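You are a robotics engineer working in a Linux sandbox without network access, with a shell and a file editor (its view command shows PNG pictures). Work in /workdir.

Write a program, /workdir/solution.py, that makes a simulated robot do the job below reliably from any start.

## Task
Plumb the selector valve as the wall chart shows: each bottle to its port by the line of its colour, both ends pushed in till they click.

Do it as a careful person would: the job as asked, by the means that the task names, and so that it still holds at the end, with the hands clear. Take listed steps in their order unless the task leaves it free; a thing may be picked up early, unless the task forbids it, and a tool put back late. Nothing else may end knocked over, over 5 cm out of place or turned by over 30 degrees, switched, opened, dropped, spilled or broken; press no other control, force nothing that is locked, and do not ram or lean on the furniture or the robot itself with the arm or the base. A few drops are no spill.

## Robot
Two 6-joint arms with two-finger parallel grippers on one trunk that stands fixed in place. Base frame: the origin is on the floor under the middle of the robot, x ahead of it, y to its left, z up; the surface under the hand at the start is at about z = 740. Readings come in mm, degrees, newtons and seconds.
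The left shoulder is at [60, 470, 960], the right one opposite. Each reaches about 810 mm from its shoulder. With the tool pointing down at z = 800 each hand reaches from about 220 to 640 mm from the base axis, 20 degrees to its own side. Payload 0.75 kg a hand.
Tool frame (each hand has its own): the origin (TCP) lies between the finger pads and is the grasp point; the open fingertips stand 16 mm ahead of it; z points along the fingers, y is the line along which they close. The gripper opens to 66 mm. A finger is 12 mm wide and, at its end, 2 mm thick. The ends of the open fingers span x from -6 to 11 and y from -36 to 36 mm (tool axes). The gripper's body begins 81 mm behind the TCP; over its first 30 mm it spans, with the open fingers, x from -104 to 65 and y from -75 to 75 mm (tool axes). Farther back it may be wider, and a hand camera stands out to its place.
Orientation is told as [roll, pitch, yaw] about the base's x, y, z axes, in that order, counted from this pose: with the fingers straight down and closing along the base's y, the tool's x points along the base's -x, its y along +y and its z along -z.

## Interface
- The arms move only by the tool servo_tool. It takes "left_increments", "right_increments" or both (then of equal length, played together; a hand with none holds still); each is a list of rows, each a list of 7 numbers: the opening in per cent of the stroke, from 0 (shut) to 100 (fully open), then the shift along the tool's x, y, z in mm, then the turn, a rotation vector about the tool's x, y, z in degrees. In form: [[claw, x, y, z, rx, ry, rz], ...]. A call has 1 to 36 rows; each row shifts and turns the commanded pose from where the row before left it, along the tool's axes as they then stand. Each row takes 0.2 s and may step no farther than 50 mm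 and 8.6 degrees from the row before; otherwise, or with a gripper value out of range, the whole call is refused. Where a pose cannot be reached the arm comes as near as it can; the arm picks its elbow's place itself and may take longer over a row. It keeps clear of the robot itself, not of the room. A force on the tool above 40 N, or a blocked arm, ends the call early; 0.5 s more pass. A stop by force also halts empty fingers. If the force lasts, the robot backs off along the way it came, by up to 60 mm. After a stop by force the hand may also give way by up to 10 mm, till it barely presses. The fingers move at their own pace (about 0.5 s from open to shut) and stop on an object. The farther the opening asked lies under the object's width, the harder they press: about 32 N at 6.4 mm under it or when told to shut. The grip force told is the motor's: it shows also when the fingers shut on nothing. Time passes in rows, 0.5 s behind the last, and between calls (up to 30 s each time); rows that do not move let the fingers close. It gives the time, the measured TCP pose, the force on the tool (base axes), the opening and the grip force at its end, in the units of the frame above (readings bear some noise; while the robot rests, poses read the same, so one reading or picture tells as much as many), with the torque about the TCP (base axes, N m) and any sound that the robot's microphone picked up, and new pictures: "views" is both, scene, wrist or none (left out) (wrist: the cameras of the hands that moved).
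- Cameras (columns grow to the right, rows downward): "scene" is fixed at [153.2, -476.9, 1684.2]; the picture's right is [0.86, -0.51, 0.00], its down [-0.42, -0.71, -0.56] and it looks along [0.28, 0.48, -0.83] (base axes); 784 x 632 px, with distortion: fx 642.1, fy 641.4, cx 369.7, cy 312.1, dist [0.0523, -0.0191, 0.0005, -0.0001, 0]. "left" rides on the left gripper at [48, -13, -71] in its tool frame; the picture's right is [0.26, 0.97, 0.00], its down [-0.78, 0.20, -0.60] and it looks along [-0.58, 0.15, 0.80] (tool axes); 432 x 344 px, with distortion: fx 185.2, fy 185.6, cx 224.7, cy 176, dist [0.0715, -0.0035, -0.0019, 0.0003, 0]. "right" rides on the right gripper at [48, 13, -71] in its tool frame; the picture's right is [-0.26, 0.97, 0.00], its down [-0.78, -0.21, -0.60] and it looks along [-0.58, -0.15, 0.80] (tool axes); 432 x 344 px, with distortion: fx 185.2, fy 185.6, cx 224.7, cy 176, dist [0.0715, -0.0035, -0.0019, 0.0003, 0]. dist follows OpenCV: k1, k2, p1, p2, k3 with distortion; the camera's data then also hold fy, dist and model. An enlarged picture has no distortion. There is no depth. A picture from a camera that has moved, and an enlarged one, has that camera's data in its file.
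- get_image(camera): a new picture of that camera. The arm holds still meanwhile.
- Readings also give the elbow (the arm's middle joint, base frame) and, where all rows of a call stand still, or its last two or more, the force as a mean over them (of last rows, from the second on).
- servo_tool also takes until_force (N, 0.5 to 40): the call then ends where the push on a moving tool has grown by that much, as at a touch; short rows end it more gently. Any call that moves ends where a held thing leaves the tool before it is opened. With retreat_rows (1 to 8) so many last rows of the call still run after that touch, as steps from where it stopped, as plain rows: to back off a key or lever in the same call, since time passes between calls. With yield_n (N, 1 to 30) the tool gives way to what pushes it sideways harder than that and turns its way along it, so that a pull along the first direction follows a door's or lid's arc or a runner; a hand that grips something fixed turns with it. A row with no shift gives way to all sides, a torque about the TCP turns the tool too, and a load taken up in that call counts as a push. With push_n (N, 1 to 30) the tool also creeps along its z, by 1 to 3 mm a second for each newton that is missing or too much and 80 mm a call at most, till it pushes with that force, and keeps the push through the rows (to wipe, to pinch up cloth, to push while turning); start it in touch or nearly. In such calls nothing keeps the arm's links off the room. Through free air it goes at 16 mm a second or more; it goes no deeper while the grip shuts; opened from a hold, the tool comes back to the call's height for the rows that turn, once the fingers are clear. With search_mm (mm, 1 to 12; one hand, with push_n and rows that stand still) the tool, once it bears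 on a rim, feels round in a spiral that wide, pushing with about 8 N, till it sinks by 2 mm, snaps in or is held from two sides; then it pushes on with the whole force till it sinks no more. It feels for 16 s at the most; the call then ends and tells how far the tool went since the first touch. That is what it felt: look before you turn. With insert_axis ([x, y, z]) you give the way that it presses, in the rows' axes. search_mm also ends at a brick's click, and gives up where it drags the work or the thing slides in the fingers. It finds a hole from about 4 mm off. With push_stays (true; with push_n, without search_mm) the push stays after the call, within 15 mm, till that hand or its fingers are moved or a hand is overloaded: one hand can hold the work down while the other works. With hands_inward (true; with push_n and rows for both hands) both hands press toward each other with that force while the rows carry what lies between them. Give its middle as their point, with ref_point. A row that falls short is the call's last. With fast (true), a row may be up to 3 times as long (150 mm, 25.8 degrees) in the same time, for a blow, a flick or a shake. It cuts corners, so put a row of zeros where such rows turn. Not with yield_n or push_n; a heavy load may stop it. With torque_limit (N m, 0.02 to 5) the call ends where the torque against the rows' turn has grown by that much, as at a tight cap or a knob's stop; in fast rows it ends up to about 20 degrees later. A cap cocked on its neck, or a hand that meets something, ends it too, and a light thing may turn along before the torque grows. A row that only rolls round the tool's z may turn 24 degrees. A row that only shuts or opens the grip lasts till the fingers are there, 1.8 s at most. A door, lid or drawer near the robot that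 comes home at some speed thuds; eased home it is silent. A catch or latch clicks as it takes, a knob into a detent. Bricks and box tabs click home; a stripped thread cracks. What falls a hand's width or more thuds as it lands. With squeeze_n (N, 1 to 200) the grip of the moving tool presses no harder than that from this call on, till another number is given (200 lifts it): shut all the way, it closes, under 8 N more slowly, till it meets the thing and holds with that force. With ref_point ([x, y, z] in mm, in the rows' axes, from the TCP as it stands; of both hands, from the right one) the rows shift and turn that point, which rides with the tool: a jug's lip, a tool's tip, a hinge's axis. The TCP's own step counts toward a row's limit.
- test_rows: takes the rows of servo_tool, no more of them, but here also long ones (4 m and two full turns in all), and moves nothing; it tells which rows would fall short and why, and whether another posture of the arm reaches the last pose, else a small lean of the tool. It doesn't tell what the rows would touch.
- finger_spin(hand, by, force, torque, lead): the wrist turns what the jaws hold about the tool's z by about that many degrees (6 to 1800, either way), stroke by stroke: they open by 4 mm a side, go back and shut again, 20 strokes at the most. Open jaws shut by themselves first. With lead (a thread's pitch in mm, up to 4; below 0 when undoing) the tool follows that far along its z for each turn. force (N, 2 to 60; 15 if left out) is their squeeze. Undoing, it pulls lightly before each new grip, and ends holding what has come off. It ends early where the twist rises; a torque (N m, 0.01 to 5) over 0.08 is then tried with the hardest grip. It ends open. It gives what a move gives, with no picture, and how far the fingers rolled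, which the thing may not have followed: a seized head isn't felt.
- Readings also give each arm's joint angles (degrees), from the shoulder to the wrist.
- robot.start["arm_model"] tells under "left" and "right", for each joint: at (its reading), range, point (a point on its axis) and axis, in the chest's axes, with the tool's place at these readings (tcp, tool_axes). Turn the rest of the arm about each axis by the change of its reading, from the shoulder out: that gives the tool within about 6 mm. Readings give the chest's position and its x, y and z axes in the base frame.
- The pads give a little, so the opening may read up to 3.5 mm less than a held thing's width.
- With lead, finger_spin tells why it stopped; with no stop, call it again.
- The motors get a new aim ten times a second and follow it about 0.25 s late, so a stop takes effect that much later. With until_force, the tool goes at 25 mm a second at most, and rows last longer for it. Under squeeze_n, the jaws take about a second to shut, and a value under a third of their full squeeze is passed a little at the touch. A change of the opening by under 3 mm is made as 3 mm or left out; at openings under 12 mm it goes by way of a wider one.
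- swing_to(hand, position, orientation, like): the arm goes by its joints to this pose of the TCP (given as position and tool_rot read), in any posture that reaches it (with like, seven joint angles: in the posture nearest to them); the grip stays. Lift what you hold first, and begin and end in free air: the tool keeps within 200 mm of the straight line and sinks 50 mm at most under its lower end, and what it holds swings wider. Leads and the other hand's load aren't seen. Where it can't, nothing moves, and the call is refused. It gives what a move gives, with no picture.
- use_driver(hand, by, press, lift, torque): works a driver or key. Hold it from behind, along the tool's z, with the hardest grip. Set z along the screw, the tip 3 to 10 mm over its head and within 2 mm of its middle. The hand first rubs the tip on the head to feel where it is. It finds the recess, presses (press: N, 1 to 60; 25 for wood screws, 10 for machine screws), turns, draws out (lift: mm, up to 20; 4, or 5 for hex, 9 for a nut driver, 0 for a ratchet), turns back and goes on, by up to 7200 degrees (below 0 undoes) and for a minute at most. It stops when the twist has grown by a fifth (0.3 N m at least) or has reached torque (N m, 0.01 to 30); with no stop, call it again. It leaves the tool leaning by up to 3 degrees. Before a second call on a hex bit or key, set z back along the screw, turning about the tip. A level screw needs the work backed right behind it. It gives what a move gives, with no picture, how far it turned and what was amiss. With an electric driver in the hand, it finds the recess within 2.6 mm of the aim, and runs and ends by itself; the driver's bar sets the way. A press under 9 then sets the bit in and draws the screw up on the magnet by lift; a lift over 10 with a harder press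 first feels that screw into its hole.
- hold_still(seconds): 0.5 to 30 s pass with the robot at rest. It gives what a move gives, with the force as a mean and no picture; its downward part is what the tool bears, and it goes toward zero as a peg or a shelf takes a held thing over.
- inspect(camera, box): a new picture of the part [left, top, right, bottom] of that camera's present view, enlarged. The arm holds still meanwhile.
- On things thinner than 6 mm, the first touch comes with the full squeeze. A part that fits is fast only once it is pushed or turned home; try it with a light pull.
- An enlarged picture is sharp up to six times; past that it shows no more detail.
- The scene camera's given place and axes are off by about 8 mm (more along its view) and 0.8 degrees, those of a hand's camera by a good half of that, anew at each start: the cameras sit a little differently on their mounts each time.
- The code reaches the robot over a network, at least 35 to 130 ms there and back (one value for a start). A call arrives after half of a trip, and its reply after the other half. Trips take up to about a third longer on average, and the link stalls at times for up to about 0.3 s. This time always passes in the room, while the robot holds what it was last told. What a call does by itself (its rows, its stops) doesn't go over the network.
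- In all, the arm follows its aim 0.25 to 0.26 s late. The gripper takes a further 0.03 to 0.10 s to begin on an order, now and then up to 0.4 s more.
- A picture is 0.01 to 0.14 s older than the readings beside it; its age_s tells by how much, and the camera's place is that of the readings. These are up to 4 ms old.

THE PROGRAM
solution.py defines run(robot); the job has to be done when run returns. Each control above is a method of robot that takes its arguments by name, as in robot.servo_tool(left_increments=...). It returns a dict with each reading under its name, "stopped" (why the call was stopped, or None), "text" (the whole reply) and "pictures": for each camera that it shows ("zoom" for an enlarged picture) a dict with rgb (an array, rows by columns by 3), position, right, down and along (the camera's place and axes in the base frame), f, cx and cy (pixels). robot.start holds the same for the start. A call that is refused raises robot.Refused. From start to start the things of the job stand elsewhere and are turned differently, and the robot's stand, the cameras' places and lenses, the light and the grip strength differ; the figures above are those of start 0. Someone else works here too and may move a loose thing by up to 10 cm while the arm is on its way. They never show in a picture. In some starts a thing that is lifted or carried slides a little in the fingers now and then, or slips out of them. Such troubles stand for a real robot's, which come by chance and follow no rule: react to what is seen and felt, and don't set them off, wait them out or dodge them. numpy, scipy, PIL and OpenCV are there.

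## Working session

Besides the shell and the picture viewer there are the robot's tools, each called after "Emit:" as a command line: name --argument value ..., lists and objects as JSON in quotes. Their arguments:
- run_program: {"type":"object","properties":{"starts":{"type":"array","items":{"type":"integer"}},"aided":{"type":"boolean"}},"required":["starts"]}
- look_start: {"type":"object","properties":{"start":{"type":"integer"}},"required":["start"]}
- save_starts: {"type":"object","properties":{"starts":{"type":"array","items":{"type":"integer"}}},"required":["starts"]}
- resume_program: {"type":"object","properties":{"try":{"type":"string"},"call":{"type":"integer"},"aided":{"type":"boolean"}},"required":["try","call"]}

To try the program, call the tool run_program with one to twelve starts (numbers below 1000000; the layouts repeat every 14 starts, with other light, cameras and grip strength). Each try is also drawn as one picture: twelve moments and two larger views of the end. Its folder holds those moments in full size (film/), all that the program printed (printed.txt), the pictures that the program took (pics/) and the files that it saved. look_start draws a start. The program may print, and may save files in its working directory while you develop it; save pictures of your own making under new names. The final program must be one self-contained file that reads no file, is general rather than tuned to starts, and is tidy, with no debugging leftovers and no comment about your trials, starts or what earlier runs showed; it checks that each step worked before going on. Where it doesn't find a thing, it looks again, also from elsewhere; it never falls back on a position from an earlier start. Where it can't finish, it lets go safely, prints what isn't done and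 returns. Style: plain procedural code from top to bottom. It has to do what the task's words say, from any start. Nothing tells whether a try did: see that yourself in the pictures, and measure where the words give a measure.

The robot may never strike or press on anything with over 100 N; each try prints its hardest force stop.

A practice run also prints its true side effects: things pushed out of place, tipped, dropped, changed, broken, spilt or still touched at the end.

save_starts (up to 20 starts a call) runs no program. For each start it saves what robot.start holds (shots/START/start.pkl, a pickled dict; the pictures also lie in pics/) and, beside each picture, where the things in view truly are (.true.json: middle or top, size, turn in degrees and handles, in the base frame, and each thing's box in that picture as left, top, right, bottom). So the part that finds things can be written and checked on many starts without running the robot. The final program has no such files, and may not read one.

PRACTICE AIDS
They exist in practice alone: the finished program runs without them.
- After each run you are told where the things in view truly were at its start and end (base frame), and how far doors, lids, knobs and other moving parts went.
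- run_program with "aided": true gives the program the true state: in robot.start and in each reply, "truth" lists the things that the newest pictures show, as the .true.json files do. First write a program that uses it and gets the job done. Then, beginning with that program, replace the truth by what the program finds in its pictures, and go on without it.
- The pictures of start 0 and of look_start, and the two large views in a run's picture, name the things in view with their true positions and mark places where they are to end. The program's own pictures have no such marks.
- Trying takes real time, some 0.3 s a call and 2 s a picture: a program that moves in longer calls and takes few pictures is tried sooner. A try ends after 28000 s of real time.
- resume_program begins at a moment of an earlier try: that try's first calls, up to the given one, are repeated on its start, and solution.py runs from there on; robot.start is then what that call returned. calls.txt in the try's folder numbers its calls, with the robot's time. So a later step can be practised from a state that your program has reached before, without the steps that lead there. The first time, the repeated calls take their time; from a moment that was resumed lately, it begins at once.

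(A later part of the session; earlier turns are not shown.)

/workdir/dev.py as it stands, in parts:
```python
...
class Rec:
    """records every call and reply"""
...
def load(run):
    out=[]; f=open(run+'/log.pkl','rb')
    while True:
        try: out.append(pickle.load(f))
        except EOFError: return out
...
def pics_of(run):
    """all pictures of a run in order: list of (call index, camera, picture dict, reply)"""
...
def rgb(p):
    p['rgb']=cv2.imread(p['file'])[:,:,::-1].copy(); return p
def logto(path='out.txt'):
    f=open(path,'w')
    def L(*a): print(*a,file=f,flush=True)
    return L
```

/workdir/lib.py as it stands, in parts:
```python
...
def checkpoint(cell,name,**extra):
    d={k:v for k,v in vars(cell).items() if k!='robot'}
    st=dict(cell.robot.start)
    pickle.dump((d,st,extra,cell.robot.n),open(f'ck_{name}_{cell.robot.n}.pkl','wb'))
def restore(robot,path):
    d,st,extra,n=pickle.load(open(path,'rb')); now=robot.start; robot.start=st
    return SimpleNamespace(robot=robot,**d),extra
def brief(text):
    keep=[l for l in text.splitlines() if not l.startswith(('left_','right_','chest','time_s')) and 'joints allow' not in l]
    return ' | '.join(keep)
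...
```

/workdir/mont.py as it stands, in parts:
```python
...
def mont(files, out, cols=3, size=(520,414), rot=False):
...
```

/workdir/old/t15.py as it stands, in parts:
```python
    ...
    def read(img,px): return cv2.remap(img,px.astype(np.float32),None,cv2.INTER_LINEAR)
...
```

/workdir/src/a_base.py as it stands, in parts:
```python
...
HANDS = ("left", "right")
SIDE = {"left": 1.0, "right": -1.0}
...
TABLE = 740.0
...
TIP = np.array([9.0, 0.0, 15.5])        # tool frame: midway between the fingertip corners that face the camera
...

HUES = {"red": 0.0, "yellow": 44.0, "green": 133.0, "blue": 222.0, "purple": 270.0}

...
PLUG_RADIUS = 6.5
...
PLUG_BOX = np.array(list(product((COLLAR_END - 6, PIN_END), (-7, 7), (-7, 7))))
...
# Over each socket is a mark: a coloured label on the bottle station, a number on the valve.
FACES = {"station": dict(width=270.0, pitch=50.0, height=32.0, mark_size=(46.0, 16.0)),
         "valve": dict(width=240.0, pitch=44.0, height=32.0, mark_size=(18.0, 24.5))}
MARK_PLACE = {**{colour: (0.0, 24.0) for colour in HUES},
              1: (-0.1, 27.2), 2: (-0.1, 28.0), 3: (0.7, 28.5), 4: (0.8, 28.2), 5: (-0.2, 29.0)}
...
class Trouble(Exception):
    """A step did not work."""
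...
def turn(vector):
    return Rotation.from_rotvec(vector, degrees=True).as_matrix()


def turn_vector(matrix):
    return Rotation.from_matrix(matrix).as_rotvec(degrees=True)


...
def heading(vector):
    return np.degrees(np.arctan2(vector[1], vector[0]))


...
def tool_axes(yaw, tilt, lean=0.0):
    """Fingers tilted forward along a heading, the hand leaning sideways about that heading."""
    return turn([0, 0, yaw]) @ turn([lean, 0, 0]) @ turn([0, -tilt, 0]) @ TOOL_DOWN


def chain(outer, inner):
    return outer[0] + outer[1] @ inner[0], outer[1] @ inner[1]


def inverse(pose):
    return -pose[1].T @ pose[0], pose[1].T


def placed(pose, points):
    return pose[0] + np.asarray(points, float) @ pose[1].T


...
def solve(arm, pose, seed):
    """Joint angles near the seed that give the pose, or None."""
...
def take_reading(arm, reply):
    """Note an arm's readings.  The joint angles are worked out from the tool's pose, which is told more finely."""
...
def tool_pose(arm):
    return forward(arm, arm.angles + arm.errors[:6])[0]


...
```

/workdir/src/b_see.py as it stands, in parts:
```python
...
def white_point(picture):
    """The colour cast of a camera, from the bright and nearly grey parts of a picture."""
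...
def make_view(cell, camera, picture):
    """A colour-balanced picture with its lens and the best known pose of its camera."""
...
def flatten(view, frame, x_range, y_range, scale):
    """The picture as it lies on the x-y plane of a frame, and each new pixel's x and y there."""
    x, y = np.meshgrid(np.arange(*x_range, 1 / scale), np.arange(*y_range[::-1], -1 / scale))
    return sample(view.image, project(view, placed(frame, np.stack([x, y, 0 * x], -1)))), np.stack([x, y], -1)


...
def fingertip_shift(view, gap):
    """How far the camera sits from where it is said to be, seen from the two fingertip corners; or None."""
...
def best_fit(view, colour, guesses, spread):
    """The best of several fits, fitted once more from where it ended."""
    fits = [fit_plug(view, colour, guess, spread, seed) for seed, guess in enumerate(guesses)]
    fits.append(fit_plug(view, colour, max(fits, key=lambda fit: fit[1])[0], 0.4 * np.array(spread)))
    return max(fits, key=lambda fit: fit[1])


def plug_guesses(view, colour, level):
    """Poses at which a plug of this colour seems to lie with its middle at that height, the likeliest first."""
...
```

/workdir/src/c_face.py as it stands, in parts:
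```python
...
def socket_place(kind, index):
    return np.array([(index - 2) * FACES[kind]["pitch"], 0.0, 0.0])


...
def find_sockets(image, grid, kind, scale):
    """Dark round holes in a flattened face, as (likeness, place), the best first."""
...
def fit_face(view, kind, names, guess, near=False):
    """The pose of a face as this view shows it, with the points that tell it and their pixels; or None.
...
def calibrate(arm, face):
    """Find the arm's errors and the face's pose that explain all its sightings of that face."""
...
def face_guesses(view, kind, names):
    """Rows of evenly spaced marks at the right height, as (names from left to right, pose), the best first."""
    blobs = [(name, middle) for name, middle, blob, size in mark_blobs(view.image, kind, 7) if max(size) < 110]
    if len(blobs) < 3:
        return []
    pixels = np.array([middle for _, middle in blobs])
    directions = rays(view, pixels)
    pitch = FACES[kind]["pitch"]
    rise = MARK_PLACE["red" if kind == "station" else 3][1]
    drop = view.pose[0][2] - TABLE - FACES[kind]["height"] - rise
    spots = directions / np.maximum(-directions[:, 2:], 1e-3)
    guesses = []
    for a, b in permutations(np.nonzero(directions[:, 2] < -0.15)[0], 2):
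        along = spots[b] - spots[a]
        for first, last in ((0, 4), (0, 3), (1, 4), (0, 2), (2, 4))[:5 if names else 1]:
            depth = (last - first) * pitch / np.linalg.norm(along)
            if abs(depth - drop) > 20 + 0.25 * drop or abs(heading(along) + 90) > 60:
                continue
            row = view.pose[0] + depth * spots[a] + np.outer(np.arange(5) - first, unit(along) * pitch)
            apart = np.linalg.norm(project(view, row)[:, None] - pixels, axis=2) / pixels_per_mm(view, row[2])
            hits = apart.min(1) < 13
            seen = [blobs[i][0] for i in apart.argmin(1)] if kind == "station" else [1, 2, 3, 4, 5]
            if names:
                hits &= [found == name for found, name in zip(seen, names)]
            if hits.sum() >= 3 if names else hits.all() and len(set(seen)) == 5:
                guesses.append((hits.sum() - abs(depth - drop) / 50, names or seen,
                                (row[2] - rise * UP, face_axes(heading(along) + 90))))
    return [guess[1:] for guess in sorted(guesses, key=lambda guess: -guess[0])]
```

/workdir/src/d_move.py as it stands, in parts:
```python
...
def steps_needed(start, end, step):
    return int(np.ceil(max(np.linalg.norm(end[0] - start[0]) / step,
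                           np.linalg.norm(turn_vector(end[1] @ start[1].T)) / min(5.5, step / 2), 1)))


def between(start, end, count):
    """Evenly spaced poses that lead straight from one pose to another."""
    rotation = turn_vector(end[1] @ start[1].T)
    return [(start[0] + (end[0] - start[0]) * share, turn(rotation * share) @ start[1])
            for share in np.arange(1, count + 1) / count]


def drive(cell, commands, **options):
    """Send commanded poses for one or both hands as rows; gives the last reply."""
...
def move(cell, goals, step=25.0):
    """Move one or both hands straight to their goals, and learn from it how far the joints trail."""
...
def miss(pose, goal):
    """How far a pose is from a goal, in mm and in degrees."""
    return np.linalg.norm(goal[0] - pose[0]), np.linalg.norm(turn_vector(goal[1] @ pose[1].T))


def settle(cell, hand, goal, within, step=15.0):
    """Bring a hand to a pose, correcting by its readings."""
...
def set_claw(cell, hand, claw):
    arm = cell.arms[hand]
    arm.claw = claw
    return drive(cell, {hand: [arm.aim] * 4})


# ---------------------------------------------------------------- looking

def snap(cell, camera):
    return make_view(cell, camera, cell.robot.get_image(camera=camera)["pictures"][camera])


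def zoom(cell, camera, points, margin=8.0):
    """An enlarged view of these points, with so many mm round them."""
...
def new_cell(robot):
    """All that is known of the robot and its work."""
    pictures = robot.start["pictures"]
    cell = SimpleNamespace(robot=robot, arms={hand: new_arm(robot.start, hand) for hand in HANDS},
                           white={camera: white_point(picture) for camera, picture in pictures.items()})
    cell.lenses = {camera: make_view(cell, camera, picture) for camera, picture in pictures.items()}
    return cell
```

```bash
cd /workdir && python3 - <<'E'
a=open('src/a_base.py').read()
a=a.replace('''FACES = {"station": dict(width=270.0, pitch=50.0, height=32.0, mark_size=(46.0, 16.0)),
         "valve": dict(width=240.0, pitch=44.0, height=32.0, mark_size=(18.0, 24.5))}
''','''FACE_OF = {"left": "station", "right": "valve"}
SOCKET_HEIGHT = 32.0
FACES = {"station": dict(width=270.0, pitch=50.0, mark_size=(46.0, 16.0),
                         boxes=[((-135, -32, -100), (135, 39, 0)), ((-125, 39, -75), (125, 141, -26))]),
         "valve": dict(width=240.0, pitch=44.0, mark_size=(18.0, 24.5),
                       boxes=[((-120, -32, -100), (120, 53, 0)), ((-25, 53, -75), (25, 82, -25))])}
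''')
a=a.replace('''HUES = {''','''# Points on the outside of a gripper that is a little open, in its tool frame.
HULL = np.concatenate([np.linspace((a[0], side * a[1], a[2]), (b[0], side * b[1], b[2]), 5) for side in (-1, 1) for a, b in (
    ((-6, 16, 16), (-28, 36, -55)), ((11, 16, 16), (28, 36, -55)), ((-22, 0, -78), (-22, 75, -78)), ((22, 0, -78), (22, 75, -78)),
    ((-22, 75, -106), (22, 75, -106)), ((-48, 22, -96), (-85, 22, -96)), ((-106, 22, -124), (-106, 22, -143)),
    ((72, 0, -74), (72, 35, -74)), ((-35, 35, -140), (-35, 35, -200)))])

HUES = {''')
open('src/a_base.py','w').write(a)
c=open('src/c_face.py').read()
c=c.replace('FACES[kind]["height"]','SOCKET_HEIGHT')
open('src/c_face.py','w').write(c)
d=open('src/d_move.py').read()
d=d.replace('''white={camera: white_point(picture) for camera, picture in pictures.items()})''','''white={camera: white_point(picture) for camera, picture in pictures.items()},
                           faces={}, names={})''')
d=d.replace('''# ---------------------------------------------------------------- looking
''','''def clearance(cell, points):
    """How far the nearest of these points is from the station and the valve."""
    least = np.inf
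    for hand, face in cell.faces.items():
        local = placed(inverse(face), points)
        for low, high in FACES[FACE_OF[hand]]["boxes"]:
            beyond = np.maximum(low - local, local - high)
            least = min(least, (np.linalg.norm(np.maximum(beyond, 0), axis=1) + np.minimum(beyond.max(1), 0)).min())
    return least


def freedom(arm, pose):
    """How many degrees the joints keep from their limits at a pose; below zero where it is out of reach."""
    angles = solve(arm, pose, [45, 35, 80, 0, 60, 45 + SIDE[arm.hand] * heading(-pose[1][:, 0])])
    if angles is None:
        return -90.0
    angles = angles - arm.errors[:6]
    return min((angles - arm.limits[:, 0]).min(), (arm.limits[:, 1] - angles).min(), angles[2] - 15, angles[4] - 10)


def ease(cell, hand, pose):
    """The lesser of a pose's clearance in mm and its joints' freedom in degrees."""
    return min(clearance(cell, placed(pose, HULL)), freedom(cell.arms[hand], pose))


def route(cell, hand, goal):
    """Poses by which a hand gets to a goal clear of the station and the valve."""
    start = tool_pose(cell.arms[hand])
    needed = min(20.0, *(clearance(cell, placed(pose, HULL)) - 2 for pose in (start, goal)))
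    for back in (0, 30, 60, 100):
        away = np.array([-back, 0.0, 0.5 * back])
        stops = [(start[0] + away, start[1]), (goal[0] + away, goal[1]), goal] if back else [goal]
        poses = [pose for a, b in zip([start] + stops, stops) for pose in between(a, b, steps_needed(a, b, 20))]
        if all(clearance(cell, placed(pose, HULL)) > needed and freedom(cell.arms[hand], pose) > 0 for pose in poses):
            return stops
    raise Trouble(f"the {hand} hand has no clear way to {np.round(goal[0])}")


def travel(cell, hand, goal):
    for pose in route(cell, hand, goal):
        move(cell, {hand: pose})


# ---------------------------------------------------------------- looking
''')
open('src/d_move.py','w').write(d)
E
cat > src/e_survey.py <<'E'

# ---------------------------------------------------------------- getting to know the workplace

def rest_pose(hand):
    return np.array([280.0, 260.0 * SIDE[hand], 940.0]), tool_axes(45.0 * SIDE[hand], 0.0)


def find_fingertips(cell, hand):
    """Learn where a hand's camera truly sits from the fingertips that it sees against the table."""
    arm = cell.arms[hand]
    for x, y, yaw in ((300, 150, 0), (330, 220, 30), (270, 120, -20), (340, 260, 0), (360, 130, 20)):
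        move(cell, {hand: (np.array([x, y * SIDE[hand], 960.0]), tool_axes(yaw * SIDE[hand], 0.0))})
        corners = placed(tool_pose(arm), [TIP - [0, arm.gap / 2, 0], TIP + [0, arm.gap / 2, 0]])
        shift = fingertip_shift(zoom(cell, hand, corners, 18), arm.gap)
        if shift is not None:
            arm.camera_shift = arm.camera_shift + shift
            return
    raise Trouble(f"the {hand} hand's camera does not show its fingertips")


def sight_face(cell, hand, names, guess, near=False, around=None):
    """Look at a hand's face, or at the part of it round one socket; gives its pose and the sighting, or None."""
    kind = FACE_OF[hand]
    half = FACES[kind]["width"] / 2
    span = (-half, half) if around is None else np.clip(socket_place(kind, around)[0] + np.array([-125, 125]), -half, half)
    view = zoom(cell, hand, placed(guess, list(product(span, (-8, 42), [0]))), 5 if near else 22)
    fit = fit_face(view, kind, names, guess, near)
    view.image = None
    return fit and (fit[0], (view, *fit[1:]))


def search_face(cell, hand):
    """Find the station or the valve from afar, and the order of its marks."""
    kind = FACE_OF[hand]
    for x, y, z, yaw in ((340, 150, 950, 0), (340, 220, 930, 0), (330, 80, 930, 0), (290, 150, 960, 15), (370, 150, 960, -15)):
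        move(cell, {hand: (np.array([x, y * SIDE[hand], z], float), tool_axes(yaw * SIDE[hand], 35.0))})
        ahead = [[x_ahead, y_ahead * SIDE[hand], TABLE + 50] for x_ahead in (430, 570) for y_ahead in (y - 150, y + 150)]
        for look in (lambda: snap(cell, hand), lambda: zoom(cell, hand, np.array(ahead, float))):
            for names, guess in face_guesses(look(), kind, cell.names.get(hand))[:3]:
                found = sight_face(cell, hand, names, guess)
                if found:
                    cell.names[hand] = names
                    return found
    raise Trouble(f"the {kind} is not to be seen")


def survey(cell, hand):
    """Look at a hand's face from several sides, to learn both its pose and the errors of that arm."""
    arm = cell.arms[hand]
    for _ in range(3):
        face, sighting = search_face(cell, hand)
        arm.sightings = [sighting]
        cell.faces[hand], misfit = calibrate(arm, face)
        for right, up, out, yaw, tilt, lean in ((0, 70, 130, 0, 20, 10), (-90, 75, 85, -10, 28, 0), (-80, 120, 75, 10, 32, 25),
                                                (90, 120, 120, -10, 18, 0), (90, 75, 85, 10, 28, 25), (0, 90, 70, 0, 35, -5)):
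            face = cell.faces[hand]
            pose = placed(face, [right, up, out]), tool_axes(heading(-face[1][:, 2]) + yaw, tilt, -lean * SIDE[hand])
            if ease(cell, hand, pose) < 12:
                continue
            travel(cell, hand, pose)
            found = sight_face(cell, hand, cell.names[hand], face)
            if found:
                arm.sightings.append(found[1])
                cell.faces[hand], misfit = calibrate(arm, face)
        if len(arm.sightings) >= 4 and misfit < 1.6:
            return
    raise Trouble(f"the views of the {FACE_OF[hand]} do not agree")
E
cat > src/f_job.py <<'E'

# ---------------------------------------------------------------- picking a plug up

LYING_SPREAD = np.array([8, 4, 4, 2, 3, 3, 7.0])
HELD_SPREAD = np.array([2, 2.5, 0.7, 2.5, 2, 12, 1.5])


def lying_level(cell, hand):
    return cell.faces[hand][0][2] - SOCKET_HEIGHT + PLUG_RADIUS


def grip_pose(plug, style, up=0.0):
    """Where the tool takes a lying plug, or waits so many mm above that; style is (tilt, lean, skew)."""
    tilt, lean, skew = style
    yaw = heading(plug[1][:, 0])
    axes = tool_axes(yaw + skew, tilt, lean)
    tip = [-6.0 - 0.4 * max(up - 12, 0), 0.0, up - 5.5 + 13 * abs(np.sin(np.radians(lean)))]
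    return plug[0] + turn([0, 0, yaw]) @ tip - axes @ TIP, axes


def grip_style(cell, hand, plug):
    """The plainest way to take a plug that leaves the arm enough room, and how much room that is."""
    def room(style):
        return min(ease(cell, hand, grip_pose(plug, style, up)) for up in (0, 55))

    styles = sorted(product((25, 35, 45), (0, -10, 10, -18, 18), (0, -10, 10, -18, 18)),
                    key=lambda style: 0.5 * style[0] + abs(style[1]) + 0.7 * abs(style[2]))
    for needed in (10, 6, 3):
        for style in styles:
            if room(style) > needed:
                return style
    return None


def refit(cell, hand, colour, plug, spread):
    view = zoom(cell, hand, placed(plug, PLUG_BOX), 2 + 1.5 * spread[1])
    return (*best_fit(view, colour, [plug, plug], spread), view)
E
cat > solution.py <<'E'
import sys; sys.path.insert(0,'/workdir')
from lib import *
def run(robot):
    robot=Rec(robot); L=logto(); cell=new_cell(robot); cell.names['right']=[1,2,3,4,5]
    move(cell,{h:rest_pose(h) for h in HANDS})
    for h in HANDS:
        a=cell.arms[h]
        find_fingertips(cell,h); L(robot.n,h,a.camera_shift)
        survey(cell,h); L(robot.n,h,len(a.sightings),a.errors,cell.faces[h][0],heading(-cell.faces[h][1][:,2]),a.play)
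        travel(cell,h,rest_pose(h))
    checkpoint(cell,'surveyed')
    found={}
    for h in HANDS:
        a=cell.arms[h]
        travel(cell,h,(np.array([330,200*SIDE[h],900.]),tool_axes(80*SIDE[h],-5)))
        v=snap(cell,h)
        for c in HUES:
            g=plug_guesses(v,c,lying_level(cell,h)); L(h,c,[(p[0],round(heading(p[1][:,0]))) for p in g])
            for p in g[:2]:
                pl,q,_=refit(cell,h,c,p,LYING_SPREAD*[2,1.5,1.5,2,1,1,2]); L('    ',pl[0],turn_vector(pl[1]),round(q,2)); found.setdefault((h,c),pl)
    colour='blue'
    for h in HANDS:
        a=cell.arms[h]; plug=found[h,colour]; style=grip_style(cell,h,plug); L(h,'style',style)
        a.claw=50
        travel(cell,h,grip_pose(plug,style,55))
        for up in (12,0):
            plug,q,v=refit(cell,h,colour,plug,LYING_SPREAD); L(robot.n,' plug',plug[0],turn_vector(plug[1]@turn([0,0,-heading(plug[1][:,0])])),round(q,2),'level',lying_level(cell,h))
            if up==0: a.claw=36
            n=robot.n; settle(cell,h,grip_pose(plug,style,up),2 if up else 0.8); L('  settle',robot.n-n,miss(tool_pose(a),grip_pose(plug,style,up)),a.force)
        plug,q,v=refit(cell,h,colour,plug,LYING_SPREAD*0.5); L(robot.n,' plug',plug[0],round(q,2),chain(inverse(v.tool),plug)[0])
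        r=set_claw(cell,h,0); L(a.gap,r[h+'_grasp_force'])
        rel=chain(inverse(v.tool),plug); a.held=(rel[0]*[1,0,1],turn([0,style[0]-180,0]))
    move(cell,{h:(tool_pose(cell.arms[h])[0]+[0,-45*SIDE[h],60],tool_pose(cell.arms[h])[1]) for h in HANDS},12)
    for h in HANDS:
        a=cell.arms[h]; plug,q,v=refit(cell,h,colour,chain(tool_pose(a),a.held),HELD_SPREAD); a.held=chain(inverse(v.tool),plug); L(robot.n,'held',a.held[0],turn_vector(a.held[1]),round(q,2),a.gap)
    snap(cell,'scene')
    checkpoint(cell,'lifted')
E
```

```text
(no output)
```

Emit:
run_program --starts '[0]' --aided true

```text
start 0: the program ran to its end; ended at 88 s after 77 calls; force stops 0; side effects: ln blue line a is still touched; ln blue line b is still touched; picture: runs/012_start0/film.png
truly, at the start (base frame, mm): green line middle [237.0, 9.0, 743.0]; green connector middle [227.0, 250.0, 747.0], turned -2.0 degrees; red line middle [272.0, -30.0, 743.0]; red connector middle [261.0, 210.0, 747.0], turned -10.0 degrees; red connector middle [283.0, -271.0, 747.0], turned -3.0 degrees; purple line middle [327.0, -22.0, 743.0]; purple connector middle [325.0, 219.0, 747.0], turned -7.0 degrees; purple connector middle [328.0, -263.0, 747.0], turned -4.0 degrees; yellow line middle [358.0, -55.0, 743.0]; yellow connector middle [356.0, 186.0, 747.0], turned -7.0 degrees; yellow connector middle [359.0, -295.0, 747.0], turned -6.0 degrees; blue line middle [395.0, -23.0, 743.0]; blue connector middle [392.0, 218.0, 747.0], turned -5.0 degrees; blue connector middle [397.0, -263.0, 747.0], turned -6.0 degrees; bottle station middle [538.0, 138.0, 826.0], turned -62.0 degrees; selector valve middle [601.0, -161.0, 797.0], turned -83.0 degrees
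truly, at the end (base frame, mm): green line middle [237.0, 9.0, 743.0]; green connector middle [227.0, 250.0, 747.0], turned -2.0 degrees; green connector middle [247.0, -232.0, 747.0], turned -6.0 degrees; red line middle [272.0, -30.0, 743.0]; red connector middle [261.0, 210.0, 747.0], turned -10.0 degrees; red connector middle [283.0, -271.0, 747.0], turned -3.0 degrees; purple line middle [322.0, -22.0, 743.0]; purple connector middle [325.0, 219.0, 747.0], turned 2.0 degrees; purple connector middle [328.0, -263.0, 747.0], turned 9.0 degrees; yellow line middle [339.0, -54.0, 743.0]; yellow connector middle [356.0, 185.0, 747.0], turned 2.0 degrees; yellow connector middle [359.0, -292.0, 747.0], turned 27.0 degrees; blue line middle [370.0, -26.0, 765.0]; blue connector middle [393.0, 173.0, 807.0], turned 150.0 degrees; blue connector middle [399.0, -219.0, 802.0], turned 0.0 degrees; bottle station middle [538.0, 138.0, 826.0], turned -62.0 degrees
```

```bash
cd /workdir && cat runs/012_start0/out.txt; ls runs/012_start0 runs/012_start0/pics
```

```text
3 left [-0.64  7.05  2.42]
16 left 5 [ 0.    0.08 -0.43  1.21 -2.96  3.98 -1.19  0.21 -0.19] [505.6  106.17 785.02] 28.005409655276793 [[-0.2  -1.57 -0.29 -0.21 -0.19 -0.08]
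 [ 0.1   0.6   0.44  0.18  0.14  0.27]]
19 right [-7.17 -3.34  3.16]
34 right 6 [-0.   -0.63 -1.64  2.77  1.23 -1.1   0.3  -0.97 -0.02] [ 556.34 -152.01  793.79] 9.083769338198449 [[-0.27 -1.35 -0.36 -0.09 -0.27 -0.22]
 [ 0.1   0.62  0.38  0.    0.26  0.12]]
left red [(array([275.51, 206.81, 759.52]), 100), (array([501.77, 193.16, 759.52]), -70), (array([489.55, 215.78, 759.52]), 110)]
     [273.52 209.07 747.37] [-0.04 -1.   92.71] 1.69
     [500.46 195.99 759.85] [ -1.82   3.51 -59.91] 1.32
left yellow [(array([364.77, 182.83, 759.52]), 90)]
     [368.29 183.63 747.41] [-1.71 -1.43 89.84] 1.81
left green [(array([242.91, 244.22, 759.52]), 100)]
     [239.62 248.38 748.23] [-0.49  0.02 91.64] 1.46
left blue [(array([400.05, 214.59, 759.52]), 90)]
     [404.61 215.55 746.42] [ 1.19  1.66 89.56] 1.6
left purple [(array([336.42, 214.03, 759.52]), 90)]
     [337.4  216.44 749.31] [ 0.61  0.08 90.45] 1.64
right red [(array([ 292.83, -259.79,  768.29]), -80)]
     [ 289.32 -261.51  757.32] [  1.26  -1.04 -86.18] 1.78
right yellow [(array([ 365.54, -279.25,  768.29]), -90)]
     [ 365.96 -283.27  759.34] [  1.37   0.24 -87.64] 1.79
right green [(array([ 257.94, -219.88,  768.29]), -80)]
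     [ 252.64 -223.67  756.31] [  1.49  -1.31 -85.47] 1.71
right blue [(array([ 400.67, -250.56,  768.29]), -80)]
     [ 402.54 -250.57  759.42] [  1.13  -1.04 -86.86] 1.68
right purple [(array([ 334.56, -248.63,  768.29]), -90)]
     [ 333.92 -251.59  759.11] [  1.74  -0.28 -88.15] 1.75
left style (25, 0, -10)
52  plug [405.81 211.33 750.79] [-0.65 -0.9   0.01] 1.71 level 759.5232682516211
  settle 1 (np.float64(1.9735800796090306), np.float64(0.5189886104066206)) [ 0.9 -1.7  2.2]
54  plug [405.19 210.56 750.25] [-0.77 -1.2   0.01] 1.73 level 759.5232682516211
  settle 5 (np.float64(0.44726475755973605), np.float64(0.3402481209467298)) [ 3.1 -4.4 -3.5]
60  plug [404.75 209.97 749.82] 1.7 [ 2.11  1.62 13.19]
12.2 31.8
right style (25, 0, 0)
63  plug [ 400.67 -250.28  757.98] [ 0.88 -0.75 -0.01] 1.77 level 768.2912751997158
  settle 1 (np.float64(1.295366971675334), np.float64(0.11335955153615306)) [0.4 1.7 1.9]
65  plug [ 401.01 -249.85  756.95] [ 0.83 -0.47 -0.  ] 1.76 level 768.2912751997158
  settle 6 (np.float64(0.8397308684570636), np.float64(0.2363012523133193)) [ 4.2  3.7 -1.8]
72  plug [ 401.02 -249.2   756.7 ] 1.72 [ 1.62 -0.59 12.37]
12.2 31.6
75 held [ 1.75  0.12 12.84] [  -0.74 -154.82    1.09] 1.74 12.2
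76 held [ 1.37  0.13 12.21] [  -0.17 -154.54   -0.13] 1.72 12.2
runs/012_start0:
calls.txt
ck_lifted_77.pkl
ck_surveyed_35.pkl
film
film.png
log.pkl
out.txt
pics
printed.txt
solution.py

runs/012_start0/pics:
000_left.json
000_left.png
000_right.json
000_right.png
000_scene.json
000_scene.png
004_zoom.json
004_zoom.png
006_left.json
006_left.png
007_zoom.json
007_zoom.png
010_zoom.json
010_zoom.png
012_zoom.json
012_zoom.png
014_zoom.json
014_zoom.png
017_zoom.json
017_zoom.png
019_zoom.json
019_zoom.png
023_zoom.json
023_zoom.png
026_right.json
026_right.png
027_zoom.json
027_zoom.png
029_zoom.json
029_zoom.png
031_zoom.json
031_zoom.png
034_zoom.json
034_zoom.png
036_zoom.json
036_zoom.png
039_zoom.json
039_zoom.png
041_zoom.json
041_zoom.png
045_left.json
045_left.png
046_zoom.json
046_zoom.png
047_zoom.json
047_zoom.png
048_zoom.json
048_zoom.png
049_zoom.json
049_zoom.png
050_zoom.json
050_zoom.png
051_zoom.json
051_zoom.png
054_right.json
054_right.png
055_zoom.json
055_zoom.png
056_zoom.json
056_zoom.png
057_zoom.json
057_zoom.png
058_zoom.json
058_zoom.png
059_zoom.json
059_zoom.png
061_zoom.json
061_zoom.png
064_zoom.json
064_zoom.png
071_zoom.json
071_zoom.png
075_zoom.json
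075_zoom.png
077_zoom.json
077_zoom.png
085_zoom.json
085_zoom.png
089_zoom.json
089_zoom.png
090_zoom.json
090_zoom.png
091_scene.json
091_scene.png
```

View /workdir/runs/012_start0/film.png

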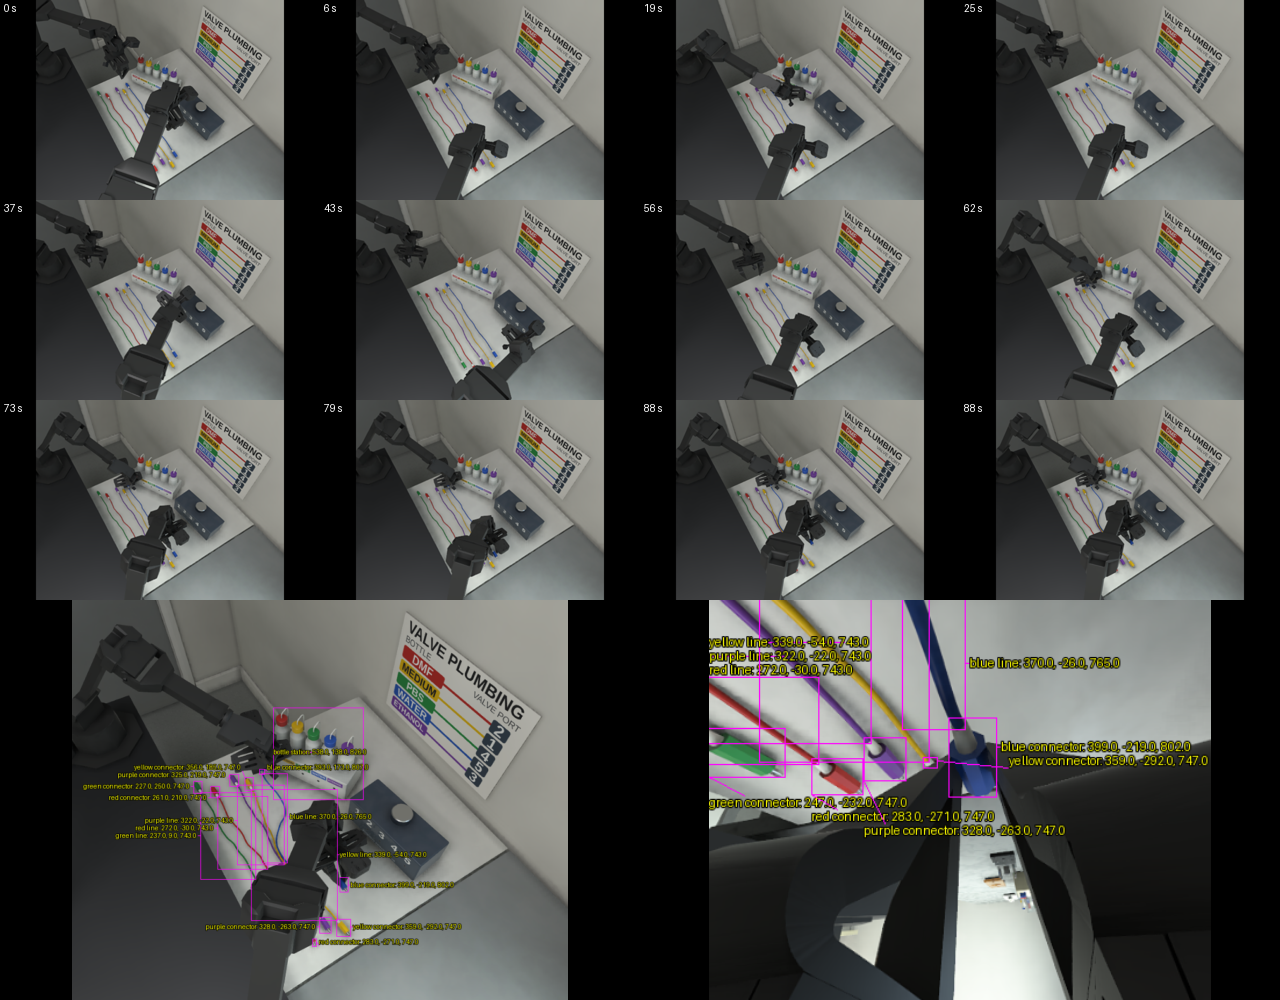

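```bash
cd /workdir && cat > u2.py <<'E'
from lib import *
from mont import mont
run='runs/012_start0'
d,st,ex,n=pickle.load(open(run+'/ck_surveyed_35.pkl','rb')); cell=SimpleNamespace(**d); log=load(run); ims=[]
for i,cam,p,r in pics_of(run):
    n=p['file'][-12:-4]
    if n in ('007_zoom','010_zoom','012_zoom','027_zoom','029_zoom','031_zoom'):
        h=log[i][1]['camera']; take_reading(cell.arms[h],r); v=make_view(cell,h,rgb(p))
        im,g=flatten(v,cell.faces[h],(-150,150),(-60,70),2.0); im=np.clip(im*1.4,0,255).astype(np.uint8)[:,:,::-1].copy()
        for y in (0,-20,-30,-40,-50): cv2.line(im,(0,(70-y)*2),(60,(70-y)*2),(0,0,255),1)
        ims.append(im)
mont(ims,'view/m.png',2,(600,260))
E
rm -f view/m.png; python3 u2.py
```

```text
(no output)
```

View /workdir/view/m.png

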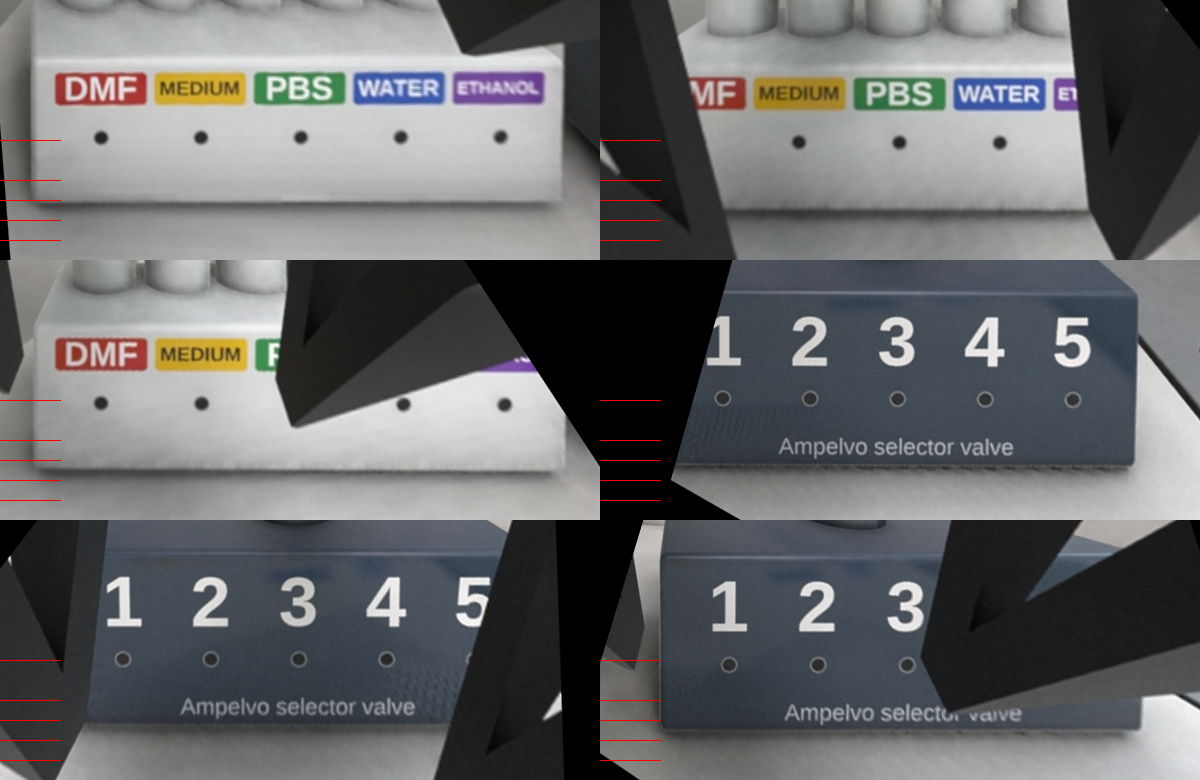

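```bash
cd /workdir && cat >> src/f_job.py <<'E'


# ---------------------------------------------------------------- pushing a plug in

def socket_pose(arm, face, index, lean, out, up=0.0, right=0.0):
    """Where the tool holds its plug square to a face, with the pin's end so far out from, above and beside a socket."""
    spot = placed(face, socket_place(FACE_OF[arm.hand], index) + [right, up, PIN_END + out])
    return chain((spot, turn([0, 0, heading(-face[1][:, 2])]) @ turn([lean, 0, 0])), inverse(arm.held))


def socket_lean(cell, hand, index):
    """How far the hand leans sideways to work at a socket with the most ease."""
    def merit(lean):
        poses = [socket_pose(cell.arms[hand], cell.faces[hand], index, lean, out, up) for out, up in ((-10, 0), (30, 70))]
        return min(25.0, *(ease(cell, hand, pose) for pose in poses)) - 0.2 * abs(lean)

    return max((-SIDE[hand] * lean for lean in range(-10, 36, 5)), key=merit)
E
cat > solution.py <<'E'
import sys; sys.path.insert(0,'/workdir')
from lib import *
def run(robot):
    robot=Rec(robot); L=logto(); cell,_=restore(robot,'/workdir/runs/012_start0/ck_lifted_77.pkl'); colour='blue'; IDX=dict(left=3,right=4)
    lean={h:socket_lean(cell,h,IDX[h]) for h in HANDS}; L(lean)
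    move(cell,{h:socket_pose(cell.arms[h],cell.faces[h],IDX[h],lean[h],70,70) for h in HANDS},15)
    snap(cell,'scene')
    h='left'; a=cell.arms[h]; face=cell.faces[h]; i=IDX[h]
    def hand_check():
        plug,q,v=refit(cell,h,colour,chain(tool_pose(a),a.held),HELD_SPREAD); a.held=chain(inverse(v.tool),plug); L(robot.n,'held',a.held[0],turn_vector(a.held[1]),round(q,2),a.gap)
    hand_check()
    for out,up in ((30,70),(12,35),(8,0)):
        n=robot.n; goal=socket_pose(a,face,i,lean[h],out,up); settle(cell,h,goal,2 if up else 0.7); L('settle',robot.n-n,miss(tool_pose(a),goal),a.force)
        f=sight_face(cell,h,cell.names[h],face,True,i)
        if f: L(robot.n,'face moved',chain(inverse(face),f[0])[0],turn_vector(face[1].T@f[0][1]),len(f[1][1])); face=f[0]
        else: L('no face')
    snap(cell,h)
    s=placed(face,socket_place('station',i)); v=zoom(cell,h,[s],15)
    image,grid=flatten(v,(s,face[1]),(-15,15),(-15,15),3.0); L('  sockets',[(round(float(q),2),p) for q,p in find_sockets(image,grid,'station',3.0)])
    hand_check()
    checkpoint(cell,'pre',face=face,lean=lean)
    axis=[float(x) for x in tool_pose(a)[1].T@-face[1][:,2]]
    def show(r):
        rel=chain(inverse((s,face[1])),chain(tool_pose(a),a.held)); L(robot.n,'pin at',rel[0]-[0,0,PIN_END],a.force,r['stopped'],r['time_s'],'\n   ',brief(r['text']))
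    r=drive(cell,{h:[a.aim]*2},push_n=20,search_mm=4,insert_axis=axis); show(r)
    L(r['text'])
    hand_check(); snap(cell,h); snap(cell,'scene')
    r=drive(cell,{h:[a.aim]*4}); show(r)
E
```

```text
(no output)
```

Emit:
resume_program --try "runs/012_start0" --call 77 --aided true

```text
start 0: the program ran to its end; ended at 121 s after 29 calls; force stops 0; side effects: ln blue line a is still touched; ln blue line b is still touched; picture: runs/013_start0/film.png
truly, at the start (base frame, mm): green line middle [237.0, 9.0, 743.0]; green connector middle [227.0, 250.0, 747.0], turned -2.0 degrees; red line middle [272.0, -30.0, 743.0]; red connector middle [261.0, 210.0, 747.0], turned -10.0 degrees; red connector middle [283.0, -271.0, 747.0], turned -3.0 degrees; purple line middle [327.0, -22.0, 743.0]; purple connector middle [325.0, 219.0, 747.0], turned -7.0 degrees; purple connector middle [328.0, -263.0, 747.0], turned -4.0 degrees; yellow line middle [358.0, -55.0, 743.0]; yellow connector middle [356.0, 186.0, 747.0], turned -7.0 degrees; yellow connector middle [359.0, -295.0, 747.0], turned -6.0 degrees; blue line middle [395.0, -23.0, 743.0]; blue connector middle [392.0, 218.0, 747.0], turned -5.0 degrees; blue connector middle [397.0, -263.0, 747.0], turned -6.0 degrees; bottle station middle [538.0, 138.0, 826.0], turned -62.0 degrees; selector valve middle [601.0, -161.0, 797.0], turned -83.0 degrees
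truly, at the end (base frame, mm): green line middle [237.0, 9.0, 743.0]; green connector middle [227.0, 250.0, 747.0], turned -2.0 degrees; red line middle [272.0, -30.0, 743.0]; red connector middle [261.0, 210.0, 747.0], turned -10.0 degrees; purple line middle [322.0, -22.0, 743.0]; purple connector middle [325.0, 219.0, 747.0], turned -5.0 degrees; yellow line middle [339.0, -54.0, 743.0]; yellow connector middle [356.0, 185.0, 747.0], turned -17.0 degrees; yellow connector middle [359.0, -292.0, 747.0], turned -2.0 degrees; blue line middle [402.0, -127.0, 780.0]; blue connector middle [501.0, 54.0, 771.0], turned -138.0 degrees; blue connector middle [476.0, -267.0, 855.0], turned -47.0 degrees; bottle station middle [538.0, 138.0, 826.0], turned -62.0 degrees; selector valve middle [601.0, -161.0, 797.0], turned -83.0 degrees
```

```bash
cd /workdir && cat runs/013_start0/out.txt; ls runs/013_start0/pics/*.png; rm -f view/m.png; python3 mont.py 4 400 runs/013_start0/pics/*.png
```

```text
{'left': -0.0, 'right': 0.0}
3 held [ 1.42  0.29 13.44] [  -0.94 -154.96    2.85] 1.69 12.2
settle 5 (np.float64(1.9830687157005509), np.float64(0.31660659763983234)) [-4.2  6.5 -0.7]
9 face moved [-1.03 -0.22 -0.1 ] [-0.08  0.26 -0.12] 4
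settle 4 (np.float64(1.0025850494871724), np.float64(0.06800994287289984)) [  7.4 -10.9  -1. ]
14 face moved [ 0.15 -0.93  0.88] [-0.24 -0.06 -0.06] 4
settle 6 (np.float64(1.419556048932692), np.float64(0.6464806307600413)) [-6.4  7.6 -0.2]
no face
  sockets [(0.83, array([0.24, 0.51]))]
24 held [ 1.38  0.23 13.51] [  -0.32 -155.11    2.59] 1.7 12.2
25 pin at [ 7.3  -8.8  -0.19] [-18.5   1.2  -0.8] None 119.2 
    the left tool went since the first touch: [-0.2, 1.4, -8.8]
time_s: 119.2
left_position: [504.2, 55.8, 787.5]
left_tool_rot: [3.4, -23.4, 20.6]
left_contact_force: [-18.5, 1.2, -0.8]
left_mean force: [-11.19, 2.78, 1.57]
left_torque: [-0.17, 0.06, -0.1]
left_finger_gap: 12.2
left_grasp_force: 32.6
left_joint angles: [50.4, 63.8, 0.0, 39.3, -24.2, 73.8, 77.9]
left_elbow: [248.0, 241.9, 1038.9]
right_position: [470.1, -262.3, 868.1]
right_tool_rot: [-1.3, -25.7, 10.3]
right_contact_force: [1.7, -0.1, -1.3]
right_mean force: [1.58, 1.05, -1.43]
right_torque: [0.04, -0.02, -0.03]
right_finger_gap: 12.2
right_grasp_force: 32.4
right_joint angles: [31.3, 16.3, 0.0, 111.3, -20.5, 30.2, 37.0]
right_elbow: [181.0, -397.0, 1231.1]
left joints allow a turn about the tool's z of: [250.0, -90.0]
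the left tool went since the first touch: [-0.2, 1.4, -8.8]
chest position: [-0.1, -0.1, 960.0]
chest axes: [[1.0, 0.0, 0.0002], [0.0, 1.0, 0.0001], [-0.0002, -0.0001, 1.0]]
26 held [ 1.49  0.23 13.33] [  -0.37 -155.07    2.98] 1.69 12.2
29 pin at [ 7.3  -8.56 -0.01] [-17.8  -0.4  -2.6] None 121.3 
    
runs/013_start0/pics/092_scene.png
runs/013_start0/pics/094_scene.png
runs/013_start0/pics/095_zoom.png
runs/013_start0/pics/102_zoom.png
runs/013_start0/pics/108_zoom.png
runs/013_start0/pics/116_zoom.png
runs/013_start0/pics/117_left.png
runs/013_start0/pics/118_zoom.png
runs/013_start0/pics/119_zoom.png
runs/013_start0/pics/122_zoom.png
runs/013_start0/pics/123_left.png
runs/013_start0/pics/124_scene.png
```

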